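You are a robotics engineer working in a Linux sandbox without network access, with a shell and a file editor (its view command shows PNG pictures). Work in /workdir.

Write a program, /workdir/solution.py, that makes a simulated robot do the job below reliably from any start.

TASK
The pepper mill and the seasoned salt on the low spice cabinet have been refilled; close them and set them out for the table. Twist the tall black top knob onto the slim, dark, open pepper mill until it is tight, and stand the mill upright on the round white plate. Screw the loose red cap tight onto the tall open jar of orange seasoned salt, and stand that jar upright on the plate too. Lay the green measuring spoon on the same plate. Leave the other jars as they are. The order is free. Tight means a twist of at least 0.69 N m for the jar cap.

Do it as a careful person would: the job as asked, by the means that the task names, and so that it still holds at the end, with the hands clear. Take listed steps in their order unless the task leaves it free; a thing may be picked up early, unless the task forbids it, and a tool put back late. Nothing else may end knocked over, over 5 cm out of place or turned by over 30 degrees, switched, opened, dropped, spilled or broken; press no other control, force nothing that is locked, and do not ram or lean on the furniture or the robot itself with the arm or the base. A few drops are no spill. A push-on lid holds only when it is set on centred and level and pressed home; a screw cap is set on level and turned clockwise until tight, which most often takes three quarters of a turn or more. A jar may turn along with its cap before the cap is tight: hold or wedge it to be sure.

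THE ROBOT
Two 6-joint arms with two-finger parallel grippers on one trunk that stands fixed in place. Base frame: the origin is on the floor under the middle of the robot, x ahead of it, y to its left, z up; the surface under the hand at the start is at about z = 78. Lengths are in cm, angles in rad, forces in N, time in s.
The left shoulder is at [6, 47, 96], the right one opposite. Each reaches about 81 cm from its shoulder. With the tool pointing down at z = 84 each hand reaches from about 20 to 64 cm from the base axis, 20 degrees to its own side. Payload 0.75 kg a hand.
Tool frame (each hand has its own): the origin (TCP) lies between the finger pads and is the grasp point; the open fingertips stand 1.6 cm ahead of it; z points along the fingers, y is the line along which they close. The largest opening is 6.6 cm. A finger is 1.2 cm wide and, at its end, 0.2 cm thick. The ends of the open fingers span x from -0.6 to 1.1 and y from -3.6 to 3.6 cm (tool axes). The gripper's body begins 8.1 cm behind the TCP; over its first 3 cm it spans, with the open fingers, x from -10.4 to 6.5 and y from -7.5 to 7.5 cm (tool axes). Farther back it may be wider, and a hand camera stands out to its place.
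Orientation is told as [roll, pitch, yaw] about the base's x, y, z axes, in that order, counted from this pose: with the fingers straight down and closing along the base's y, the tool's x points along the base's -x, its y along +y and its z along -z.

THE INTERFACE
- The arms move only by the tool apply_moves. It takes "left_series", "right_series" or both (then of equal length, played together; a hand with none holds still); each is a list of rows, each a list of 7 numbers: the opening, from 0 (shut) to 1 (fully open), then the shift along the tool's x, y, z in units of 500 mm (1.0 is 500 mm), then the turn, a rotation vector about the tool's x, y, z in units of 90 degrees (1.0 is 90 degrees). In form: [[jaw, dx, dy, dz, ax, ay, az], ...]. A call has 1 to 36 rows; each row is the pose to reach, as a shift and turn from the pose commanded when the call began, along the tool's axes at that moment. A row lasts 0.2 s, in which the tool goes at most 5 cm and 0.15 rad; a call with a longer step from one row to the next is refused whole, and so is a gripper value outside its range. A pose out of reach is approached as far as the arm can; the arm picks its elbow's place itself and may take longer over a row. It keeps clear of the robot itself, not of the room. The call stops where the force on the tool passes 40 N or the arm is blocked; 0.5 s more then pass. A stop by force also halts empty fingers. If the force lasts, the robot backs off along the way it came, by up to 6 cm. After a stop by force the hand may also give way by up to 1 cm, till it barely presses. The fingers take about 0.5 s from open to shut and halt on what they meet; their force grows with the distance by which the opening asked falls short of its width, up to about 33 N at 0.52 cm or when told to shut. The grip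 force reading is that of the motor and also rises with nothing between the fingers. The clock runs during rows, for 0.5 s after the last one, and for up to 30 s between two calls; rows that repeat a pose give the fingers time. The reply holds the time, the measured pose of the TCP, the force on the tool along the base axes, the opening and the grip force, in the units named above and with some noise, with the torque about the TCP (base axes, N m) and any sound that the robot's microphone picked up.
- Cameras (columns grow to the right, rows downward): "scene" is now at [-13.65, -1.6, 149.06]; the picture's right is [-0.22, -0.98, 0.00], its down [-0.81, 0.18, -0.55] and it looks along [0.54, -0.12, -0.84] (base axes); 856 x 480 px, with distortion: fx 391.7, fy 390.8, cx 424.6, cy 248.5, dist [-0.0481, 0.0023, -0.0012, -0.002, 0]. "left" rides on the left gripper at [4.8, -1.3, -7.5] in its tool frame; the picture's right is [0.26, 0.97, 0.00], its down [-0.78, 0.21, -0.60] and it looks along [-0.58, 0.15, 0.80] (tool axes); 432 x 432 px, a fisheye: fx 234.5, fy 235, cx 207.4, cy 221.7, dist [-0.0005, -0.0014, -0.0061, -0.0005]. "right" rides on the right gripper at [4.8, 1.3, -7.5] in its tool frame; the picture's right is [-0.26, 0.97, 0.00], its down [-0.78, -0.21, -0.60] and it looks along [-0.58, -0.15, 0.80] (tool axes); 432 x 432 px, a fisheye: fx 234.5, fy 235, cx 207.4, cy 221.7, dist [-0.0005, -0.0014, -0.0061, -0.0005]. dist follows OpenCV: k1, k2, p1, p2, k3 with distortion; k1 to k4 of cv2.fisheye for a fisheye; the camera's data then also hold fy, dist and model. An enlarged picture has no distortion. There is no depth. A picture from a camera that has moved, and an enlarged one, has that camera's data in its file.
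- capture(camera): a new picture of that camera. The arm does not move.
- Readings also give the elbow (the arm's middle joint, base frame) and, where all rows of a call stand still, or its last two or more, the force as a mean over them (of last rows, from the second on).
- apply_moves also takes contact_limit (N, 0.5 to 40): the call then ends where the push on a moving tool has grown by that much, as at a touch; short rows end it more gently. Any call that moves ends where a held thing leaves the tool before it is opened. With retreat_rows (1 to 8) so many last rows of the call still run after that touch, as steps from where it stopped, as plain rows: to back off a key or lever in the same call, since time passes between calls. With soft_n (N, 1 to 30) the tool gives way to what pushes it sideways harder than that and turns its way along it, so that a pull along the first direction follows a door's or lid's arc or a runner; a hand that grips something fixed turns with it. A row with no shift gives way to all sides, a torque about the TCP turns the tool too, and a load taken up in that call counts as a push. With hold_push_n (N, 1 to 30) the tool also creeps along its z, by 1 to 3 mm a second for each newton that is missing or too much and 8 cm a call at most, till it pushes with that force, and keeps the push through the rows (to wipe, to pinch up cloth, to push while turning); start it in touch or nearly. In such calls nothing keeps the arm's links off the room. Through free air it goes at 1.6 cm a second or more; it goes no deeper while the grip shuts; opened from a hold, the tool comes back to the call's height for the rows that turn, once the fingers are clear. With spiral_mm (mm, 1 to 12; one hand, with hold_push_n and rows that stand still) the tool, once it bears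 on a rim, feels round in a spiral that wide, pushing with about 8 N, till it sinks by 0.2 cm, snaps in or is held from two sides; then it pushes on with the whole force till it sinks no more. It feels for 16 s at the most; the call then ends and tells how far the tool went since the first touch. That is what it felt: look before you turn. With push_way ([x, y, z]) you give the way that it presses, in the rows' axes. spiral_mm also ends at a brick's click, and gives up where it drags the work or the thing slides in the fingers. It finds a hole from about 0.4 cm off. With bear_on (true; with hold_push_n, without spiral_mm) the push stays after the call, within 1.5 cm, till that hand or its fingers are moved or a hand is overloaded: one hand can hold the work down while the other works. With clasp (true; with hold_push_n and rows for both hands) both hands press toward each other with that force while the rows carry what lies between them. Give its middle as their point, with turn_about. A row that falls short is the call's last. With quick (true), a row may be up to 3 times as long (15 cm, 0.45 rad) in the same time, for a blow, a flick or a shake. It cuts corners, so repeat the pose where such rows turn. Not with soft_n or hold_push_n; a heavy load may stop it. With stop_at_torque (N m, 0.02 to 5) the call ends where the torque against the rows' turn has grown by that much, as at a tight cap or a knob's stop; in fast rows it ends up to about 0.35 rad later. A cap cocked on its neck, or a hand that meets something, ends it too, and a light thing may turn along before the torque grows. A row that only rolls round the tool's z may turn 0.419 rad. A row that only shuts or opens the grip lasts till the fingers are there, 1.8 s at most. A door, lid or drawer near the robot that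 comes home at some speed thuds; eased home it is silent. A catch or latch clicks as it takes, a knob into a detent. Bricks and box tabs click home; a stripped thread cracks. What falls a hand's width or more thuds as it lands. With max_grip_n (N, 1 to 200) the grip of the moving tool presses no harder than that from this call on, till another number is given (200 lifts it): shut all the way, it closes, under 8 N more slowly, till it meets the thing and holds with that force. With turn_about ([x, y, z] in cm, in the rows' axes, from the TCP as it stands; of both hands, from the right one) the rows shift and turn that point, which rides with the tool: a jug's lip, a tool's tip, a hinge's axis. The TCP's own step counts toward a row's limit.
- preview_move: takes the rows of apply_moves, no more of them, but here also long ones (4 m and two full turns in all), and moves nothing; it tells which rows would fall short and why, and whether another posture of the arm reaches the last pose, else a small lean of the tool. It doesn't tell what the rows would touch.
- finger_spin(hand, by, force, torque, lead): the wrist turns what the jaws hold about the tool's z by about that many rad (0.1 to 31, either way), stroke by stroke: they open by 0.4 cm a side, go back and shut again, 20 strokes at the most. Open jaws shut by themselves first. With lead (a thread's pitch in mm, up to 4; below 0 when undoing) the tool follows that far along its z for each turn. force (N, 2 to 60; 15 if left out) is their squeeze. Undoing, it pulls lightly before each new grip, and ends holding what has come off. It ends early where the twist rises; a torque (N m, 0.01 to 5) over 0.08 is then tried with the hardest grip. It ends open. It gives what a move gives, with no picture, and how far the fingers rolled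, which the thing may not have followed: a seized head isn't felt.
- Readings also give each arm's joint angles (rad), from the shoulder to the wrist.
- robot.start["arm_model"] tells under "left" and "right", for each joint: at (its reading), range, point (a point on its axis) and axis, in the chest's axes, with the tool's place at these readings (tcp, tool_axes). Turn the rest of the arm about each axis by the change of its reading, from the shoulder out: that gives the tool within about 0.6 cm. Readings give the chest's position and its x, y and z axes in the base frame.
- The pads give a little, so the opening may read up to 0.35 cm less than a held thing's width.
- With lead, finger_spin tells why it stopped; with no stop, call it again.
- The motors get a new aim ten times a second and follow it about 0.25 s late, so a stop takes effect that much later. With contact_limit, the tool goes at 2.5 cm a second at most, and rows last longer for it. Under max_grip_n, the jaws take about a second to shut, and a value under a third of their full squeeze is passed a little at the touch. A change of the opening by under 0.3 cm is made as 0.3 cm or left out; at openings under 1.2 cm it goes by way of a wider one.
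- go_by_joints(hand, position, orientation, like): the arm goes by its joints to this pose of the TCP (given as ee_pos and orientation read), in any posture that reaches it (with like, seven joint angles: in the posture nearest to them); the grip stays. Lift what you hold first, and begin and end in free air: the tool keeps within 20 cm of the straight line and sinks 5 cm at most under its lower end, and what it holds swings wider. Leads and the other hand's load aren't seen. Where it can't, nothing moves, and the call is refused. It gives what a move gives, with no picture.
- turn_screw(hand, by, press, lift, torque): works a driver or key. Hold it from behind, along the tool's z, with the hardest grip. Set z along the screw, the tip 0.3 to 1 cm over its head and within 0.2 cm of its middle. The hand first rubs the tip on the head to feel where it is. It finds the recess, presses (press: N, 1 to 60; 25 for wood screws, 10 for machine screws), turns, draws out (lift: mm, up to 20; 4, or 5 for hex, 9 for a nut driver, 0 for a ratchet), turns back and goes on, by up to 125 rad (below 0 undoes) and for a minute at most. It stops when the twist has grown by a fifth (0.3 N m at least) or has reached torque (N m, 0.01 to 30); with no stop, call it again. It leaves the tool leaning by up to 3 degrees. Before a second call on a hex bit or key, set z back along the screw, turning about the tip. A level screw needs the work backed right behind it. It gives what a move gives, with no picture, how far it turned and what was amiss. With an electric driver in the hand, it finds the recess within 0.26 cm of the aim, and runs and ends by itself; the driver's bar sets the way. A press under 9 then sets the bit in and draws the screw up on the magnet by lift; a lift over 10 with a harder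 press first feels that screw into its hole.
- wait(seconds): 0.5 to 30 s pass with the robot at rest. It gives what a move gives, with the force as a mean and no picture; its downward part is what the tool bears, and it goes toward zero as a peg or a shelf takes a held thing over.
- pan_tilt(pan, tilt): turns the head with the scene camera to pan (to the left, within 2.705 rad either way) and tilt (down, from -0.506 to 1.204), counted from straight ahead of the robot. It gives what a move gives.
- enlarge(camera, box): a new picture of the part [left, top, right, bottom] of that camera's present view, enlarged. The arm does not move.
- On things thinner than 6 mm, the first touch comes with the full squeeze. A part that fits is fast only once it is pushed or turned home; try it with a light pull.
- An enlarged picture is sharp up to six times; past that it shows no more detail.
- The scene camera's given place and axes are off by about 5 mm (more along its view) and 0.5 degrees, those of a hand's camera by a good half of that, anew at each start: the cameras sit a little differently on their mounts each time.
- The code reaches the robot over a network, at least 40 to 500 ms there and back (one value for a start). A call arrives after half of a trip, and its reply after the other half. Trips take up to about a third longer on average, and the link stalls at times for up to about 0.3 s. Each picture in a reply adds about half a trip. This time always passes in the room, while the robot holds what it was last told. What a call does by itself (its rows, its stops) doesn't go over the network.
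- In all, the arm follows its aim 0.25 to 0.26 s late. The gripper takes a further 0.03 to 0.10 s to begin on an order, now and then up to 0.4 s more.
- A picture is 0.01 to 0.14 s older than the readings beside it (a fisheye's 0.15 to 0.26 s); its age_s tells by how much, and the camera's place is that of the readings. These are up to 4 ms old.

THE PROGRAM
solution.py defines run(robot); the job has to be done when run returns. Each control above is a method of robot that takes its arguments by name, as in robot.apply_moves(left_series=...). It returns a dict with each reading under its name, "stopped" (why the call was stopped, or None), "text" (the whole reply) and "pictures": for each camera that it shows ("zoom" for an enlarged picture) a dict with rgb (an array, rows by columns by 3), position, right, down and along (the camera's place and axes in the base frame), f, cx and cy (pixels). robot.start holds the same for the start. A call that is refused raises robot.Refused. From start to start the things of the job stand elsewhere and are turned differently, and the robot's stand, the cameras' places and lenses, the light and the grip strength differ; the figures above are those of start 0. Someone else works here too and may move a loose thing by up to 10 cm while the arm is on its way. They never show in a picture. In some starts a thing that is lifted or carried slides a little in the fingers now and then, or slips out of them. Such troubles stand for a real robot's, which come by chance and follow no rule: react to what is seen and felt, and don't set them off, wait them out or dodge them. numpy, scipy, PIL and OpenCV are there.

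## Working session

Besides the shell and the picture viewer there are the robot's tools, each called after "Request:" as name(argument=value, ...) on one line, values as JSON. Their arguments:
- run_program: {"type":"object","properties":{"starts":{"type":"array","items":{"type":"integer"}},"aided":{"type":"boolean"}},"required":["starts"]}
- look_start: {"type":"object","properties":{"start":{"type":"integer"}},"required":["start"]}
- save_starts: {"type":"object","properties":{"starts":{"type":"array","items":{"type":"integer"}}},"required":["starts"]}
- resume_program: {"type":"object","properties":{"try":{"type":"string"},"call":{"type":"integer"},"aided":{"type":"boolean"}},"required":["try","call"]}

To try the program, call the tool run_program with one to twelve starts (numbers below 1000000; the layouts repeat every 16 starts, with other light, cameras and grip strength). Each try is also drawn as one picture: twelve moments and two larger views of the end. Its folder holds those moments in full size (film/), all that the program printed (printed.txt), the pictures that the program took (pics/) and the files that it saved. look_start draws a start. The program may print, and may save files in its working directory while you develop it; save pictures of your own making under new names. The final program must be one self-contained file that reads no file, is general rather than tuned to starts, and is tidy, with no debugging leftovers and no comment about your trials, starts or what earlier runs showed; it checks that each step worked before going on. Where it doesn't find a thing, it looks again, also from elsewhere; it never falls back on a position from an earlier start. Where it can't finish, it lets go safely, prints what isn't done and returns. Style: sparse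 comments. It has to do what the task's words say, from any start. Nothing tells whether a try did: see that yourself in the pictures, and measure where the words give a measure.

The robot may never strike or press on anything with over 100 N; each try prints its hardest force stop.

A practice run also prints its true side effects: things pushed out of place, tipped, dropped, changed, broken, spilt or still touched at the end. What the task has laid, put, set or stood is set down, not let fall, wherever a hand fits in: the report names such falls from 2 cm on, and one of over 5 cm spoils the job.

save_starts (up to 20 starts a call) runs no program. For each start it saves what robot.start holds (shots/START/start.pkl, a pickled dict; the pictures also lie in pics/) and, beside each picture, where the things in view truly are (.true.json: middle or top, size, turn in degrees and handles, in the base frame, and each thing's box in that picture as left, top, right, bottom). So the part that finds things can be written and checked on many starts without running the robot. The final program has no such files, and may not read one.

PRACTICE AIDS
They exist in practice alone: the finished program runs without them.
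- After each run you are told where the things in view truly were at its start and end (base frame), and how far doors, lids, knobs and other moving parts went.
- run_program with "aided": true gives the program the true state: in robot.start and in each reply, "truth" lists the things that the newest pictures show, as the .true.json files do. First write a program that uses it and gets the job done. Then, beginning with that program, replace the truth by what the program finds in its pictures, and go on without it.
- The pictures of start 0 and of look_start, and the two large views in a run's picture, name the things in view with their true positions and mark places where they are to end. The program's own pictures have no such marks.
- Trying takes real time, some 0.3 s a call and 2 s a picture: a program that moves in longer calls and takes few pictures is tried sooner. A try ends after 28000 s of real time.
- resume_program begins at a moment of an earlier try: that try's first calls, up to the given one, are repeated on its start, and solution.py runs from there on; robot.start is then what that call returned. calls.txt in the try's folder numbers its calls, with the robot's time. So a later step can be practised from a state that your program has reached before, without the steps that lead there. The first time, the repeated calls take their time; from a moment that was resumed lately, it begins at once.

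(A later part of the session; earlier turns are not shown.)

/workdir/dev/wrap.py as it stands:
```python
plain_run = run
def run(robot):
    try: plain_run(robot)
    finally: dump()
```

View /workdir/runs/017_start3/film.png

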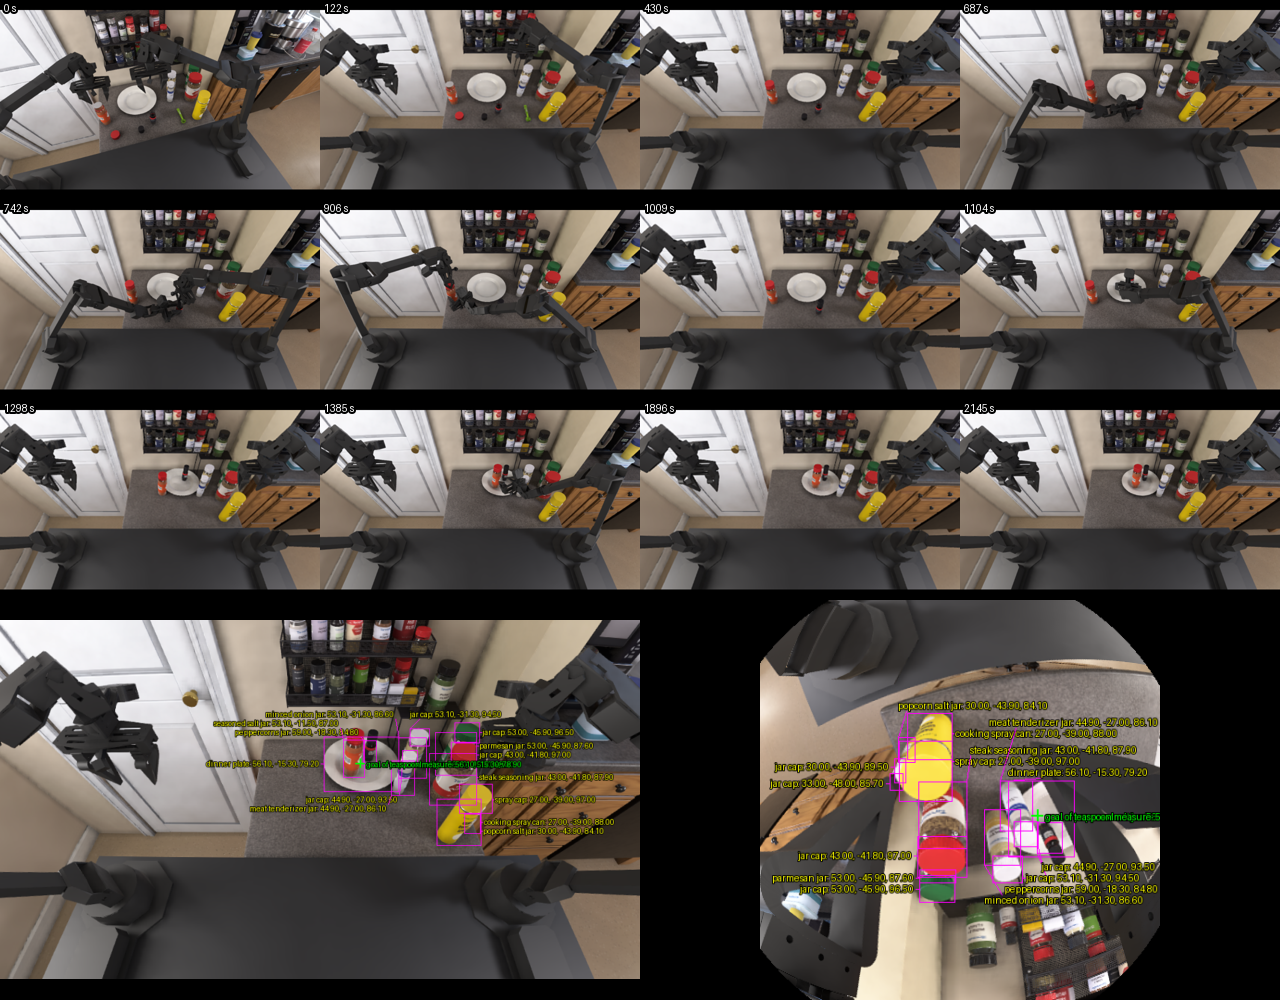

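```bash
cd /workdir && ls && wc -l src/* && cat build.sh && cat src/a_base.py src/b_rig.py
```

```text
__pycache__
build.sh
dev
pics
runs
shots
solution.py
src
start0
  279 src/a_base.py
  264 src/b_rig.py
   33 src/c_body.py
  236 src/d_see.py
  193 src/e_world.py
  118 src/f_plan.py
  181 src/g_look.py
  134 src/h_hands.py
  165 src/i_screw.py
  140 src/z_job.py
 1743 total
#!/bin/bash
# build.sh [experiment file | final]
cd /workdir
if [ "$1" = final ]; then cat src/[a-z]_*.py | grep -v '#dbg' > solution.py
elif [ -n "$1" ]; then cat src/[a-y]_*.py dev/dbg.py $1 > solution.py
else cat src/[a-z]_*.py dev/dbg.py dev/wrap.py > solution.py; fi
python3 -m py_compile solution.py
"""Cap the pepper mill and the salt jar, and set them out on the plate with the spoon.

Lengths are in cm, angles in rad. A pose is (position, 3x3 matrix of the tool's axes).
"""
import copy

import cv2
import numpy as np
from scipy import ndimage
from scipy.optimize import least_squares
from scipy.sparse.csgraph import dijkstra
from scipy.spatial.transform import Rotation

TABLE = 78.0
UP = np.array([0.0, 0.0, 1.0])
DEG = np.pi / 180


class Trouble(Exception):
    """A step did not work out."""


# ---------------------------------------------------------------- geometry

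def norm(v):
    return np.linalg.norm(v, axis=-1)


def unit(v):
    v = np.asarray(v, float)
    return v / (norm(v)[..., None] + 1e-12)


def rot(v):
    return cv2.Rodrigues(np.asarray(v, float))[0]


def rotvec(R):
    return Rotation.from_matrix(R).as_rotvec()


def rx(a):
    c, s = np.cos(a), np.sin(a)
    return np.array([[1, 0, 0], [0, c, -s], [0, s, c]])


def ry(a):
    c, s = np.cos(a), np.sin(a)
    return np.array([[c, 0, s], [0, 1, 0], [-s, 0, c]])


def rz(a):
    c, s = np.cos(a), np.sin(a)
    return np.array([[c, -s, 0], [s, c, 0], [0, 0, 1]])


def heading(a):
    return np.array([np.cos(a), np.sin(a), 0.0])


def bearing(v):
    return np.arctan2(v[1], v[0])


def wrap(a):
    return (a + np.pi) % (2 * np.pi) - np.pi


def at_height(p, z):
    return np.array([p[0], p[1], z], float)


def angle_between(a, b):
    return np.arccos(np.clip(unit(a) @ unit(b), -1, 1))


def turn_onto(a, b):
    return rot(unit(np.cross(a, b)) * angle_between(a, b))


def blend(a, b, t):
    return a[0] + t * (b[0] - a[0]), a[1] @ rot(t * rotvec(a[1].T @ b[1]))


def shifted(pose, by):
    return pose[0] + by, pose[1]


def backed(pose, by):
    return shifted(pose, -by * pose[1][:, 2])


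def turned(pose, R, about):
    return about + R @ (pose[0] - about), R @ pose[1]


def compose(a, b):
    return a[0] + a[1] @ b[0], a[1] @ b[1]


def invert(a):
    return -a[1].T @ a[0], a[1].T


# -------------------------------------------------------------- kinematics

SIDE = {"left": -1, "right": 1}
UPPER_ARM = np.array([5.955, 0.0, 30.0])
FOREARM = 30.0
HAND = 19.975
FLANGE = np.array([[0.0, 0, 1], [0, 1, 0], [-1, 0, 0]])
Q_LOW = np.array([-2.9, -1.7, 0.68, -1.5, -1.7, -2.9])
Q_HIGH = np.array([2.9, 1.12, 2.9, 1.5, 2.08, 2.9])


def tool_axes(yaw, pitch=np.pi / 2, roll=0.0):
    """Fingers pointing along the heading yaw and down by pitch."""
    return rz(yaw) @ ry(pitch) @ rx(roll) @ FLANGE


def shoulder(side):
    return np.array([6.0, -47.0 * SIDE[side], 96.0])


def forward(side, q):
    """Pose of the tool and place of the elbow."""
    s = SIDE[side]
    upper = rz(s * q[0]) @ ry(q[1])
    elbow = shoulder(side) + upper @ UPPER_ARM
    fore = upper @ ry(q[2] - np.pi / 2)
    R = fore @ rx(s * q[3]) @ ry(q[4]) @ rx(s * q[5]) @ FLANGE
    return elbow + FOREARM * fore[:, 0] + HAND * R[:, 2], R, elbow


def inverse(side, pose):
    """Joint angles with the elbow up and the forearm rolled least, or None out of reach."""
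    s, (p, R) = SIDE[side], pose
    d = p - HAND * R[:, 2] - shoulder(side)
    span, upper = norm(d), norm(UPPER_ARM)
    if not 8 < span < upper + FOREARM - 0.01:
        return None
    crook = np.arctan2(UPPER_ARM[0], UPPER_ARM[2])
    lift = np.arccos(d[2] / span) - crook - np.arccos((upper ** 2 + span ** 2 - FOREARM ** 2) / (2 * upper * span))
    bend = np.pi + crook - np.arccos((upper ** 2 + FOREARM ** 2 - span ** 2) / (2 * upper * FOREARM))
    M = (rz(bearing(d)) @ ry(lift + bend - np.pi / 2)).T @ R @ FLANGE.T
    g = 1.0 if M[2, 0] <= 0 else -1.0
    return np.array([s * bearing(d), lift, bend, s * np.arctan2(g * M[1, 0], -g * M[2, 0]),
                     g * np.arccos(np.clip(M[0, 0], -1, 1)), s * np.arctan2(g * M[0, 1], g * M[0, 2])])


# ----------------------------------------------------------------- cameras

class View:
    """A picture with its lens and pose."""

    def __init__(self, picture):
        self.rgb = picture["rgb"]
        self.p = np.array(picture["position"], float)
        u, _, vt = np.linalg.svd(np.array([picture["right"], picture["down"], picture["along"]], float).T)
        self.R = u @ vt
        self.f = np.array([picture["f"], picture.get("fy", picture["f"])])
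        self.c = np.array([picture["cx"], picture["cy"]])
        self.model = picture.get("model")
        self.k = np.array(picture.get("dist", np.zeros(5)), float)

    def posed(self, p, R):
        other = copy.copy(self)
        other.p, other.R = p, R
        return other

    def _stretch(self, t):
        t2, k = np.minimum(t * t, 1.6), self.k
        return 1 + t2 * (k[0] + t2 * (k[1] + t2 * (k[2] + t2 * k[3])))

    def project(self, points):
        d = (np.asarray(points, float) - self.p) @ self.R
        if self.model == "fisheye":
            r = np.hypot(d[..., 0], d[..., 1]) + 1e-9
            t = np.arctan2(r, d[..., 2])
            return d[..., :2] * (t * self._stretch(t) / r)[..., None] * self.f + self.c
        xy = d[..., :2] / np.maximum(d[..., 2:], 1e-3)
        if self.model:
            x, y = xy[..., 0], xy[..., 1]
            r2, (k1, k2, p1, p2, k3) = np.minimum(x * x + y * y, 3), self.k
            m = 1 + r2 * (k1 + r2 * (k2 + r2 * k3))
            xy = np.stack([x * m + 2 * p1 * x * y + p2 * (r2 + 2 * x * x),
                           y * m + p1 * (r2 + 2 * y * y) + 2 * p2 * x * y], -1)
        return xy * self.f + self.c

    def rays(self, pixels):
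        xy = (np.asarray(pixels, float) - self.c) / self.f
        if self.model == "fisheye":
            r = t = norm(xy) + 1e-9
            for _ in range(6):
                t = r / self._stretch(t)
            d = np.concatenate([xy * (np.sin(t) / r)[..., None], np.cos(t)[..., None]], -1)
        else:
            if self.model:
                xy = cv2.undistortPoints(xy.reshape(-1, 1, 2), np.eye(3), self.k).reshape(xy.shape)
            d = unit(np.concatenate([xy, np.ones(xy.shape[:-1] + (1,))], -1))
        return d @ self.R.T

    def hit(self, pixels, z):
        d = self.rays(pixels)
        return self.p + d * ((z - self.p[2]) / d[..., 2])[..., None]

    def inside(self, pixels, margin=2):
        h, w = self.rgb.shape[:2]
        ok = (pixels >= margin).all(-1) & (pixels[..., 0] < w - margin) & (pixels[..., 1] < h - margin)
        return ok & (norm(pixels - self.c) < self.f[0]) if self.model == "fisheye" else ok


def sample(image, pixels):
    uv = np.asarray(pixels, np.float32)
    flat = uv.reshape(-1, uv.shape[-2] if uv.ndim > 1 else 1, 2)
    out = cv2.remap(image, flat[..., 0], flat[..., 1], cv2.INTER_LINEAR, borderValue=0)
    return out.reshape(uv.shape[:-1] + image.shape[2:])


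# ---------------------------------------- locating a camera by the top's grain

CELL = 0.1
GRID = np.stack(np.meshgrid(np.arange(17, 72, CELL), np.arange(-48, 34, CELL), [TABLE], indexing="ij"), -1)[:, :, 0]


def grain(view):
    """The view laid flat on the cabinet top: its fine pattern, and where that may be the top."""
    pixels = view.project(GRID)
    rgb = sample(view.rgb, pixels).astype(np.float32)
    grey = np.log(rgb.mean(2) + 5)
    fine = cv2.GaussianBlur(grey, (0, 0), 1.0) - cv2.GaussianBlur(grey, (0, 0), 4)
    smooth = cv2.GaussianBlur(rgb, (0, 0), 1.5)
    ok = view.inside(pixels) & (np.ptp(smooth, axis=2) < 0.35 * smooth.max(2)) & (np.abs(fine) < 0.25)
    ok = cv2.erode(ok.astype(np.uint8), np.ones((7, 7))) > 0
    return (ok * fine / np.sqrt(cv2.GaussianBlur(fine * fine * ok, (0, 0), 6) + 1e-4)).astype(np.float32), ok


def match_grain(view, chart, search, half):
    """Pairs of a pixel of the view and the point of the chart that looks the same."""
    pattern, ok = grain(view)
    padded = cv2.copyMakeBorder(chart, *[search] * 4, cv2.BORDER_CONSTANT, value=0)
    seen, found = [], []
    for i in range(half, GRID.shape[0] - half, 22):
        for j in range(half, GRID.shape[1] - half, 22):
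            patch = np.s_[i - half:i + half, j - half:j + half]
            if not ok[i, j] or ok[patch].mean() < 0.85 or unit(view.p - GRID[i, j])[2] < 0.45:
                continue
            window = padded[i - half:i + half + 2 * search, j - half:j + half + 2 * search]
            m = cv2.matchTemplate(window, pattern[patch], cv2.TM_CCORR) / (2 * half) ** 2
            _, best, _, (b, a) = cv2.minMaxLoc(m)
            if best > 0.27 and 0 < a < 2 * search and 0 < b < 2 * search:
                da = (m[a - 1, b] - m[a + 1, b]) / (2 * (m[a - 1, b] - 2 * best + m[a + 1, b]))
                db = (m[a, b - 1] - m[a, b + 1]) / (2 * (m[a, b - 1] - 2 * best + m[a, b + 1]))
                seen.append(GRID[i, j] - [CELL / 2, CELL / 2, 0])
                found.append(seen[-1] + CELL * np.array([a + da - search, b + db - search, 0]))
    return view.project(np.reshape(seen, (-1, 3))), np.reshape(found, (-1, 3))


def locate(view, chart):
    """Rays in the camera's axes and the chart points they meet, or None."""
    for search, half in ((50, 20), (10, 16), (4, 16)):
        pixels, points = match_grain(view, chart, search, half)
        if len(points) < 12:
            return None
        if search > 10:
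            rays = view.rays(pixels) @ view.R
            good = cv2.solvePnPRansac(points - view.p, rays[:, :2] / rays[:, 2:], np.eye(3), None,
                                      reprojectionError=0.012, iterationsCount=500, flags=cv2.SOLVEPNP_AP3P)[3]
            if good is None or len(good) < 8:
                return None
            pixels, points = pixels[good[:, 0]], points[good[:, 0]]
        fit = least_squares(lambda x: (view.posed(view.p + x[:3], rot(x[3:]) @ view.R).project(points) - pixels).ravel(),
                            np.zeros(6), loss="cauchy", f_scale=1.0)
        view = view.posed(view.p + fit.x[:3], rot(fit.x[3:]) @ view.R)
    good = np.flatnonzero(norm(fit.fun.reshape(-1, 2)) < 0.8)
    if len(good) < 25:
        return None
    good = good[::len(good) // 90 + 1]
    return view.rays(pixels[good]) @ view.R, points[good]


# ------------------------------------------------------------- the robot

FULL_OPENING = 6.6
STRAIGHT_WRIST = 0.12
ARM_SPREAD = np.array([2 * DEG] * 6 + [0.3] * 3 + [0.4 * DEG] * 3 + [0.15, 0.15, 0.25] + [0.15 * DEG] * 3)
HEAD_SPREAD = np.array([0.5, 0.5, 1.2] + [0.6 * DEG] * 3)


def true_joints(side, q, errors):
    """Joint readings corrected for their zero and for the sag under the arm's weight."""
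    p, R, elbow = forward(side, q)
    out, base = heading(SIDE[side] * q[0]), shoulder(side)
    wrist = p - HAND * R[:, 2]
    hand = 0.07 * (0.5 * (p + wrist) - wrist) @ out
    fore = hand + 0.11 * (wrist - elbow) @ out
    sag = errors[15:18] * [fore + 0.19 * (elbow - base) @ out - 6, fore - 3, hand * np.cos(q[3])]
    return q + errors[:6] + [0, sag[0], sag[1], 0, sag[2], 0]


def true_camera(side, q, view, errors):
    p0, R0, _ = forward(side, q)
    p, R, _ = forward(side, true_joints(side, q, errors))
    return p + errors[12:15] + R @ (R0.T @ (view.p - p0) + errors[6:9]), R @ rot(errors[9:12]) @ R0.T @ view.R


class Arm:
    """One arm, moved by true poses; it allows for the errors of its readings and for friction."""

    def __init__(self, rig, side):
        self.rig, self.side = rig, side
        self.errors = np.zeros(len(ARM_SPREAD))
        self.opening = FULL_OPENING
        self.load = None
        self.lag = {1: np.array([1, 3, 5, 3, 2, 2]) / 1e3, -1: np.array([-3, -24, -8, 0, -4, -2]) / 1e3}
        self.commanded = self.q

    def reading(self, name):
        return self.rig.readings[f"{self.side}_{name}"]

    @property
    def q(self):
        return np.delete(self.reading("joint angles"), 2)

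    @property
    def partner(self):
        return next(arm for arm in self.rig.arms.values() if arm is not self)

    @property
    def balls(self):
        return arm_balls(self, self.q, hand_balls(self.side, self.reading("opening")))

    def pose_at(self, q):
        p, R, _ = forward(self.side, true_joints(self.side, q, self.errors))
        return p + self.errors[12:15], R

    @property
    def pose(self):
        return self.pose_at(self.q)

    def joints(self, pose):
        """The readings at which the tool truly has this pose, or None."""
        q = inverse(self.side, shifted(pose, -self.errors[12:15]))
        if q is None:
            return None
        q = 2 * q - true_joints(self.side, q, self.errors)
        return q if (q > Q_LOW).all() and (q < Q_HIGH).all() else None

    def between(self, a, b, step):
        (p0, R0, _), (p1, R1, _) = forward(self.side, a), forward(self.side, b)
        n = int(max(norm(p1 - p0) / step, np.abs(b - a).sum() / (0.06 * step + 0.03),
                    norm(rotvec(R0.T @ R1)) / 0.09)) + 1
        return [a + (b - a) * (i + 1) / n for i in range(n)]

    def line(self, start, end, step=2.0):
        n = int(max(norm(end[0] - start[0]) / step, norm(rotvec(start[1].T @ end[1])) / 0.2)) + 1
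        path = [self.joints(blend(start, end, (i + 1) / n)) for i in range(n)]
        return None if any(q is None for q in path) else path

    def send(self, aims, **options):
        """Play joint aims as rows; gives the reason for a stop, or None."""
        p0, R0, _ = forward(self.side, self.commanded)
        rows = []
        for q in aims:
            p, R, _ = forward(self.side, q)
            rows.append([self.opening / FULL_OPENING, *(R0.T @ (p - p0) / 50), *(rotvec(R0.T @ R) / (np.pi / 2))])
        reply = self.rig.call("apply_moves", **{f"{self.side}_series": np.round(rows, 6).tolist()}, **options)
        stopped = reply["stopped"] or ("out of reach" if "hand out of reach" in reply["text"] else None)
        self.commanded = self.q if stopped else aims[-1]
        return stopped

    def hop(self, aim):
        """Go by the joints: rows can't be trusted to pass a straight wrist."""
        p, R, _ = forward(self.side, aim)
        angles = Rotation.from_matrix(R @ tool_axes(0).T).as_euler("xyz")
        stopped = self.rig.call("go_by_joints", hand=self.side, position=p.tolist(), orientation=angles.tolist(),
                                like=np.insert(aim, 2, 0).tolist())["stopped"]
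        self.commanded = self.q if stopped else aim
        return stopped

    def play(self, aims, **options):
        while aims:
            bent = [abs(aim[4]) > STRAIGHT_WRIST for aim in aims] + [False]
            if bent[0] or not any(bent):
                count = min(bent.index(False) or len(aims), 36)
                stopped = self.send(aims[:count], **options)
            else:
                count = bent.index(True) + 1
                stopped = self.hop(aims[count - 1])
            if stopped:
                return stopped
            aims = aims[count:]
        return None

    def follow(self, path, step=2.5, settle=2, **options):
        """Go through these joint readings, each joint led by the lag it shows in its direction."""
        fine, last = [], self.q
        for q in path:
            fine += self.between(last, q, step)
            last = q
        lead, way, last, aims = self.commanded - self.q, np.zeros(6), self.q, []
        for q in fine:
            for sign, pick in ((1, np.maximum), (-1, np.minimum)):
                going = sign * (q - last) > 0.0012
                lead = np.where(going, pick(lead, self.lag[sign]) if len(fine) < 3 else self.lag[sign], lead)
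                way = np.where(going, np.where(way * sign > 0, way, 0) + q - last, way)
            aims.append(q + lead)
            last = q
        if np.abs(aims[0] - self.commanded).sum() > 0.14:
            aims[:1] = self.between(self.commanded, aims[0], step)
        stopped = self.play(aims + aims[-1:] * settle, **options)
        if stopped:
            return stopped
        lag = self.commanded - self.q
        if settle and np.abs(self.q - last).max() < 0.02:
            for sign in (1, -1):
                self.lag[sign] = np.where(sign * way > 0.012, 0.4 * self.lag[sign] + 0.6 * lag, self.lag[sign])
        return None

    def go(self, pose, step=2.0, **options):
        path = self.line(self.pose, pose, step)
        if path is None:
            raise Trouble(f"the {self.side} hand can't reach {np.round(pose[0], 1)}")
        return self.follow(path, step, **options)

    def miss(self, pose):
        p, R = self.pose
        return max(norm(pose[0] - p), 10 * norm(rotvec(R.T @ pose[1])))

    def reach(self, pose, step=2.0, within=0.12):
        """Go to a pose in free air and correct until the readings agree."""
        for _ in range(5):
            if self.go(pose, step):
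                raise Trouble(f"the {self.side} arm was stopped")
            if self.miss(pose) < within:
                break

    def bear(self, down):
        """Take the lead off the joints, so that the hand stays put when jostled, and lean down a little."""
        q = self.joints(shifted(self.pose, -down * UP))
        self.play(self.between(self.commanded, (self.q if q is None else q) + (self.lag[1] + self.lag[-1]) / 2, 0.5))

    def roll(self, by, step=0.13):
        count = int(abs(by) / step) + 1
        return self.play([self.commanded + [0, 0, 0, 0, 0, SIDE[self.side] * by * (i + 1) / count] for i in range(count)])

    def roll_friction(self):
        """The torque about the vertical that is read while the empty hand rolls clockwise."""
        torques = []
        for _ in range(4):
            self.roll(3 * DEG)
            torques.append(self.reading("ft_torque")[2])
        self.roll(-12 * DEG)
        return np.mean(torques[1:])

    def jaws(self, opening):
        self.opening = min(opening, FULL_OPENING)
        self.send([self.commanded] * 3)
        return self.reading("opening")


class Rig:
    """The robot with both arms and its cameras, calibrated against the cabinet top."""

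    def __init__(self, robot):
        self.robot = robot
        self.readings = robot.start
        self.arms = {side: Arm(self, side) for side in SIDE}
        self.head = np.zeros(6)
        self.scene = self.chart = None
        self.sightings = []

    def call(self, name, **arguments):
        try:
            reply = getattr(self.robot, name)(**arguments)
        except self.robot.Refused as refusal:
            raise Trouble(f"{name} was refused: {refusal}") from None
        trace(self, name, arguments, reply)  #dbg
        if "left_ee_pos" in reply:
            self.readings = reply
        return reply

    def true_scene(self, view, head=None):
        head = self.head if head is None else head
        return view.posed(view.p + view.R @ head[:3], view.R @ rot(head[3:]))

    def aim_head(self, pan, tilt):
        self.call("pan_tilt", pan=pan, tilt=tilt)
        self.scene = View(self.call("capture", camera="scene")["pictures"]["scene"])

    def zoom(self, point, times):
        """An enlarged scene picture round a point, as the camera gives it."""
        h, w = self.scene.rgb.shape[:2]
        half = np.array([w, h]) / (2 * times)
        centre = np.clip(self.true_scene(self.scene).project(point), half, [w, h] - half)
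        box = [int(round(v)) for v in (*(centre - half), *(centre + half))]
        return View(self.call("enlarge", camera="scene", box=box)["pictures"]["zoom"])

    def make_chart(self, views):
        self.chart, self.chart_view = np.zeros(GRID.shape[:2], np.float32), views[0]
        for view in views:
            pattern, ok = grain(view)
            self.chart[ok] = pattern[ok]

    def hand_picture(self, arm):
        self.call("wait", seconds=0.5)
        return View(self.call("capture", camera=arm.side)["pictures"][arm.side]), arm.q

    def sight(self, arm, view, q):
        """Keep what a hand's picture tells about that arm's errors."""
        pairs = locate(view, self.chart)
        if pairs is not None:
            rays, points = pairs
            self.sightings.append((arm.side, q, view, rays, (points - self.chart_view.p) @ self.chart_view.R))
        return pairs is not None

    def calibrate(self):
        n = len(ARM_SPREAD)
        spread = np.r_[HEAD_SPREAD, ARM_SPREAD, ARM_SPREAD]
        place = {"left": slice(6, 6 + n), "right": slice(6 + n, 6 + 2 * n)}

        def misfit(x, sighting):
            side, q, view, rays, chart_rays = sighting
            scene = self.true_scene(self.chart_view, x[:6])
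            d = chart_rays @ scene.R.T
            p, R = true_camera(side, q, view, x[place[side]])
            seen = unit((scene.p + d * (TABLE - scene.p[2]) / d[:, 2:] - p) @ R)
            return (seen - rays).ravel() * 3000 / np.sqrt(len(rays))

        x = np.r_[self.head, self.arms["left"].errors, self.arms["right"].errors]
        for _ in range(3):
            H, g = np.diag(spread ** -2.0), x / spread ** 2
            for sighting in self.sightings:
                r = misfit(x, sighting)
                J = np.zeros((len(r), len(x)))
                for i in np.r_[0:6, place[sighting[0]]]:
                    J[:, i] = (misfit(x + 1e-5 * (np.arange(len(x)) == i), sighting) - r) / 1e-5
                H, g = H + J.T @ J, g + J.T @ r
            x = x - np.linalg.solve(H, g)
        self.head = x[:6]
        for side, arm in self.arms.items():
            arm.errors = x[place[side]]
        return [norm(misfit(x, s)) for s in self.sightings]
```

```bash
cd /workdir && cat src/c_body.py src/d_see.py
```

```text
# ------------------------------------------------- the robot's body as balls

DECK_TOP, DECK_FRONT = 83.3, 18.2
FINGER_BALLS = [(0.25, 0.2, 1.2, 0.5), (0.2, 0.5, 0.1, 0.7), (0.5, 0.95, -1.4, 0.85), (-0.5, 0.95, -1.4, 0.85),
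                (1.0, 1.45, -3.1, 1.1), (-1.0, 1.45, -3.1, 1.1), (1.6, 1.7, -5.1, 1.2), (-1.6, 1.7, -5.1, 1.2),
                (0.0, 1.7, -5.1, 1.2), (1.0, 1.7, -7.0, 1.2), (-1.0, 1.7, -7.0, 1.2)]
PALM_BALLS = ([(x, y, -8.8, 1.5) for x in (-1, 1) for y in np.linspace(-6.4, 6.4, 7)]
              + [(x, y, z, 1.8) for x, z in ((-9.7, -11.1), (-7.6, -12.2)) for y in (-1.1, 1.1)]
              + [(-5.0, 0, -12.5, 1.5), (-1.2, 0, -12, 3.0), (0, 0, -15.5, 3.8), (0, 0, -19, 3.8)])
N_FINGER_BALLS = 2 * len(FINGER_BALLS)


def hand_balls(side, opening):
    """Rows of centre and radius in the tool's axes: the fingers first, the camera last."""
    fingers = [(x, s * (opening / 2 + y), z, r) for x, y, z, r in FINGER_BALLS for s in (-1, 1)]
    return np.array(fingers + PALM_BALLS + [(3.3, 1.3 * SIDE[side], -8.7, 0.7), (5.4, 1.3 * SIDE[side], -8.3, 1.3)])


def placed(pose, balls):
    return np.c_[pose[0] + balls[:, :3] @ pose[1].T, balls[:, 3]]


def rod(a, b, radii):
    return np.c_[np.linspace(a, b, len(radii)), radii]


def arm_balls(arm, q, hand):
    pose, elbow = arm.pose_at(q), forward(arm.side, q)[2]
    wrist = pose[0] - HAND * pose[1][:, 2]
    return np.vstack([placed(pose, hand), rod(wrist, elbow, [3.6, 3.6, 3.6, 3.5, 3.3, 3, 3, 3, 3.5, 4.5]),
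                      rod(elbow, shoulder(arm.side), [4.5] * 6)])


# ------------------------------------------------------------------- seeing

def ramp(x, low, high):
    return np.clip((x - low) / (high - low), 0, 1)


TOP_SAMPLES = GRID[70:430:6, 300:700:6].reshape(-1, 3)


class Sight:
    """A view with its colour classes and with what hides parts of it."""

    def __init__(self, view, balls=()):
        self.view = view
        self.rgb = cv2.GaussianBlur(view.rgb.astype(np.float32), (0, 0), 0.8)
        hue, sat, value = cv2.split(cv2.cvtColor(self.rgb + 3, cv2.COLOR_RGB2HSV))
        hue = (hue + 180) % 360 - 180
        self.depth = np.full(hue.shape, 1e3, np.float32)
        self.hide(balls)
        pixels = view.project(TOP_SAMPLES)
        top = sample(value, pixels)[self.shows(TOP_SAMPLES, pixels) & (sample(sat, pixels) < 0.3)]
        light = np.log(value / (np.percentile(top, 40) if len(top) > 40 else np.median(value)))
        self.maps = {"red": ramp(hue, -28, -18) * ramp(hue, 8, 4) * ramp(sat, 0.35, 0.55) * ramp(value, 25, 45),
                     "orange": ramp(hue, 3, 7) * ramp(hue, 30, 24) * ramp(sat, 0.33, 0.5) * ramp(value, 25, 45),
                     "green": ramp(hue, 62, 70) * ramp(hue, 130, 115) * ramp(sat, 0.3, 0.5),
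                     "dark": np.clip(-light / 0.55, 0, 3),
                     "pale": ramp(light, 0.05, 0.4) * ramp(sat, 0.3, 0.2)}

    def hide(self, balls):
        ring = np.linspace(0, 2 * np.pi, 16, endpoint=False)
        for *centre, radius in sorted(balls, key=lambda ball: -norm(ball[:3] - self.view.p)):
            away = centre - self.view.p
            if norm(away) > 1.1 * radius and away @ self.view.R[:, 2] > radius * (self.view.model != "fisheye"):
                u = unit(np.cross(away, self.view.R[:, 1]))
                edge = centre + radius * (np.outer(np.cos(ring), u) + np.outer(np.sin(ring), np.cross(unit(away), u)))
                outline = np.clip(self.view.project(edge), -3000, 3000).astype(np.int32)
                cv2.fillConvexPoly(self.depth, outline, float(norm(away) - radius / 2))

    def behind(self, balls):
        other = copy.copy(self)
        other.depth = self.depth.copy()
        other.hide(balls)
        return other

    def shows(self, points, pixels):
        eye = self.view.p
        rise = (DECK_TOP - points[..., 2]) / (eye[2] - points[..., 2] + 1e-9)
        behind_deck = (0 < rise) & (rise < 1) & (points[..., 0] + rise * (eye[0] - points[..., 0]) < DECK_FRONT + 0.5)
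        at = np.clip(pixels, 0, np.array(self.depth.shape[::-1]) - 1).astype(int)
        return self.view.inside(pixels, 4) & ~behind_deck & (self.depth[at[..., 1], at[..., 0]] > norm(points - eye))


def bare_top(view):
    """The pixels that have the colour and the even grain of the cabinet top."""
    rgb, samples = np.log(view.rgb.astype(np.float32) + 8), view.project(TOP_SAMPLES)
    tone = cv2.GaussianBlur(rgb, (0, 0), 1.5) - np.median(sample(rgb, samples), 0)
    fine = cv2.GaussianBlur(rgb.mean(2), (0, 0), 1.0) - cv2.GaussianBlur(rgb.mean(2), (0, 0), 3)
    gx, gy = cv2.Sobel(fine, -1, 1, 0), cv2.Sobel(fine, -1, 0, 1)
    a, b, c = (cv2.GaussianBlur(v, (0, 0), 3.5) for v in (gx * gx, gx * gy, gy * gy))
    weak, strong = (a + c) / 2 - np.hypot((a - c) / 2, b), (a + c) / 2 + np.hypot((a - c) / 2, b)
    usual = np.median(sample(weak, samples))
    bare = (np.ptp(tone, axis=2) < 0.22) & (tone.mean(2) < 0.55) & (weak > 0.3 * usual) & (strong < 5 * usual)
    return cv2.morphologyEx(bare.astype(np.uint8), cv2.MORPH_OPEN, np.ones((7, 7)))


class Drum:
    """A round part of a thing with the colour of its outline; rims tells which rims bound that colour."""

    def __init__(self, colour, radius, low, high, rims="solid", points=24):
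        self.colour, self.radius, self.low, self.high, self.rims, self.points = colour, radius, low, high, rims, points

    def raised(self, by):
        return Drum(self.colour, self.radius, self.low + by, self.high + by, "top")

    def outline(self, feet, R, eye):
        """For each foot: points of the outline, its direction, the way out, and which points count."""
        axis = R[:, 2]
        height = (eye - feet) @ axis
        toward = eye - feet - height[:, None] * axis
        u = unit(toward)[:, None]
        v = np.cross(axis, u)
        graze = np.arccos(np.minimum(self.radius / (norm(toward) + 1e-9), 1))[:, None]
        feet, pieces = feet[:, None], []
        count = int((self.high - self.low) / 0.45)
        for sign in (-1, 1) if count else ():
            out = (np.cos(graze)[..., None] * u + sign * np.sin(graze)[..., None] * v).repeat(count, 1)
            along = np.linspace(self.low, self.high, count + 2)[1:-1, None] * axis
            pieces.append((feet + along + self.radius * out, 0 * out + axis, out, (graze > 0.3).repeat(count, 1)))
        turn = wrap(np.arange(self.points) * 2 * np.pi / self.points + 0.1)
        out = np.cos(turn)[:, None] * u + np.sin(turn)[:, None] * v
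        facing, away = np.abs(turn) < graze - 0.15, np.abs(turn) > graze + 0.1
        for level, sign in {"none": (), "top": ((self.high, 1),)}.get(self.rims, ((self.low, -1), (self.high, 1))):
            end_seen = (sign * (height - level) > 0)[:, None]
            counts = facing if self.rims == "band" else np.where(end_seen, away, facing)
            way = np.where((counts & away)[..., None], out, sign * axis) + 0.3 * (self.rims != "band") * (out + sign * axis)
            pieces.append((feet + level * axis + self.radius * out, np.cross(axis, out), way, counts))
        return [np.concatenate(piece, 1) for piece in zip(*pieces)]

    def middle(self, feet, R, eye):
        centre = feet + R[:, 2] * (self.low + self.high) / 2
        toward = eye - centre
        return centre + self.radius * (self.rims == "band") * unit(toward - np.outer(toward @ R[:, 2], R[:, 2]))


class Flat:
    """A flat part of a thing, given by one side of its outline: x, half width, height."""

    def __init__(self, colour, side):
        self.colour = colour
        side = np.array(side, float)
        self.spine = side[len(side) // 2] * [1, 0, 1]
        along = np.gradient(side, axis=0)
        self.points, self.along = np.vstack([side, side * [1, -1, 1]]), unit(np.vstack([along, along * [1, -1, 1]]))
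        self.out = np.cross(UP, self.along) * np.repeat([1, -1], len(side))[:, None]

    def outline(self, feet, R, eye):
        points = feet[:, None] + self.points @ R.T
        return points, 0 * points + self.along @ R.T, 0 * points + self.out @ R.T, np.ones(points.shape[:2], bool)

    def middle(self, feet, R, eye):
        return feet + R @ self.spine


def outline_in(sight, part, feet, R):
    """The outline in the picture: points, pixels, outward normals, pixels to a cm, and which are in sight."""
    view = sight.view
    points, along, out, counts = part.outline(feet, R, view.p)
    pixels = view.project(points)
    tangent = view.project(points + 0.05 * along) - pixels
    normal = unit(tangent[..., ::-1] * [1, -1])
    normal *= np.sign((normal * (view.project(points + 0.05 * out) - pixels)).sum(-1))[..., None]
    scale = view.f[0] / norm(points - view.p)
    return points, pixels, normal, scale, counts & (norm(tangent) > 0.012 * scale) & sight.shows(points, pixels)


def likeness(sights, parts, feet, R, reach=0.3):
    """How well the colours along the outlines bear out the thing at each foot, from 0 to 1."""
    total, seen = np.zeros(len(feet)), np.zeros(len(feet))
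    for sight in sights:
        for part in parts:
            _, pixels, normal, scale, ok = outline_in(sight, part, feet, R)
            step = normal * (reach * scale)[..., None]
            colour = sight.maps[part.colour]
            weight = ok * np.minimum(scale / 8, 1)
            total += (weight * np.clip(sample(colour, pixels - step) - sample(colour, pixels + step), -1, 1)).sum(1)
            seen += weight.sum(1)
    return total / (seen + 10)


def search(sights, parts, spots, turns):
    """The likeliest poses with the foot at one of the spots and one of the (turn, offset) pairs."""
    found = []
    for R, offset in turns:
        feet = spots + offset
        votes, seen = np.zeros(len(feet)), np.zeros(len(feet))
        for sight in sights:
            middle = parts[0].middle(feet, R, sight.view.p)
            pixels = sight.view.project(middle)
            shown = sight.shows(middle, pixels)
            votes += shown * (sample(sight.maps[parts[0].colour], pixels) > 0.6)
            seen += shown
        feet = feet[np.argsort(-votes / (seen + 0.5))[:min(4000, ((votes > 0) & (votes > 0.25 * seen)).sum())]]
        if len(feet):
            scores = likeness(sights, parts, feet, R)
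            found.append((scores.max(), (feet[scores.argmax()], R)))
    return sorted(found, key=lambda one: -one[0])


def edges(sight, part, pose, reach):
    """Outline points with the edges found near them: point, normal, edge pixel, scale; and how many were sought."""
    points, pixels, normal, scale, ok = (a[0] for a in outline_in(sight, part, pose[0][None], pose[1]))
    points, pixels, normal, scale = points[ok], pixels[ok], normal[ok], scale[ok]
    if not len(points):
        return points, normal, pixels, scale, 0
    n = int(max(reach * scale.mean(), 2.5) * 2)
    steps = np.arange(-n - 5, n + 6) / 2
    line = pixels[:, None] + normal[:, None] * steps[:, None]
    rgb, colour = sample(sight.rgb, line), sample(sight.maps[part.colour], line)
    jump = norm(rgb[:, 6:-4] - rgb[:, 4:-6])
    drop = np.clip(colour[:, :-10] - colour[:, 10:], 0, 1)
    best = (jump * drop * np.exp(-0.5 * (2 * steps[5:-5] / n) ** 2)).argmax(1)
    rows = np.arange(len(best))
    for _ in range(3):
        near = np.clip(best[:, None] + [-1, 0, 1], 0, 2 * n)
        best = near[rows, jump[rows[:, None], near].argmax(1)]
    a, b, c = (jump[rows, np.clip(best + k, 0, 2 * n)] for k in (-1, 0, 1))
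    good = (drop[rows, best] > 0.25) & (b > 3) & (b >= a) & (b >= c) & (best > 0) & (best < 2 * n)
    at = steps[5:-5][best] + 0.25 * (a - c) / (a - 2 * b + c - 1e-6)
    return points[good], normal[good], (pixels + normal * at[:, None])[good], scale[good], len(points)


def fit(sights, parts, pose, loose, axes=np.eye(3), reach=0.6, about=0.0):
    """Refine a pose by the edges. loose: how far it may shift along and turn about the axes, pivoting
    at the height about. Gives the pose, the share of its outline found, and how much of that is in sight."""
    pivot, x = pose[0] + about * pose[1][:, 2], np.zeros(6)

    def moved(x):
        turn = rot(axes @ (x[3:] * loose[3:]))
        return pivot + axes @ (x[:3] * loose[:3]) + turn @ (pose[0] - pivot), turn @ pose[1]

    for span in (reach, reach, 0.6 * reach, 0.25, 0.15):
        now, found, sought = moved(x), [], 0
        for sight in sights:
            for part in parts:
                points, normal, edge, scale, count = edges(sight, part, now, span)
                found.append((sight.view, (points - now[0]) @ now[1], normal, edge, scale))
                sought += count

        def misfit(x):
            p, R = moved(x)
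            return np.concatenate([((view.project(p + body @ R.T) - edge) * normal).sum(1) / np.hypot(0.05 * scale, 0.5)
                                   for view, body, normal, edge, scale in found])

        for _ in range(4):
            r = misfit(x)
            J = np.stack([(misfit(x + 1e-3 * e) - r) / 1e-3 for e in np.eye(6)], 1)
            w = 0.3 / (1 + (r * 0.15 / span) ** 2)
            x = x - np.linalg.solve(J.T * w @ J + np.eye(6), J.T @ (w * r) + x)
    count = int((np.abs(misfit(x)) < 2).sum())
    return moved(x), count / (sought + 5), sought


def centre_of_rings(view, guess, radii):
    """The point near a guess, at its height, round which the picture shows the clearest rings; and how clear."""
    tones = np.log(view.rgb.astype(np.float32) + 10)
    rings = radii[:, None, None] * [heading(a) for a in np.arange(0, 360, 10) * DEG]
    square = np.stack(np.meshgrid(*[np.linspace(-1, 1, 17)] * 2, [0]), -1).reshape(-1, 3)
    for span in (0.8, 0.12):
        spots = guess + span * square
        steps = np.diff(sample(tones, view.project(spots[:, None, None] + rings)), axis=1)
        contrast = norm(np.sort(steps, axis=2)[:, :, 8:-8].mean(2))
        best = norm(contrast).argmax()
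        guess = spots[best]
    return guess, contrast[best].max()
```

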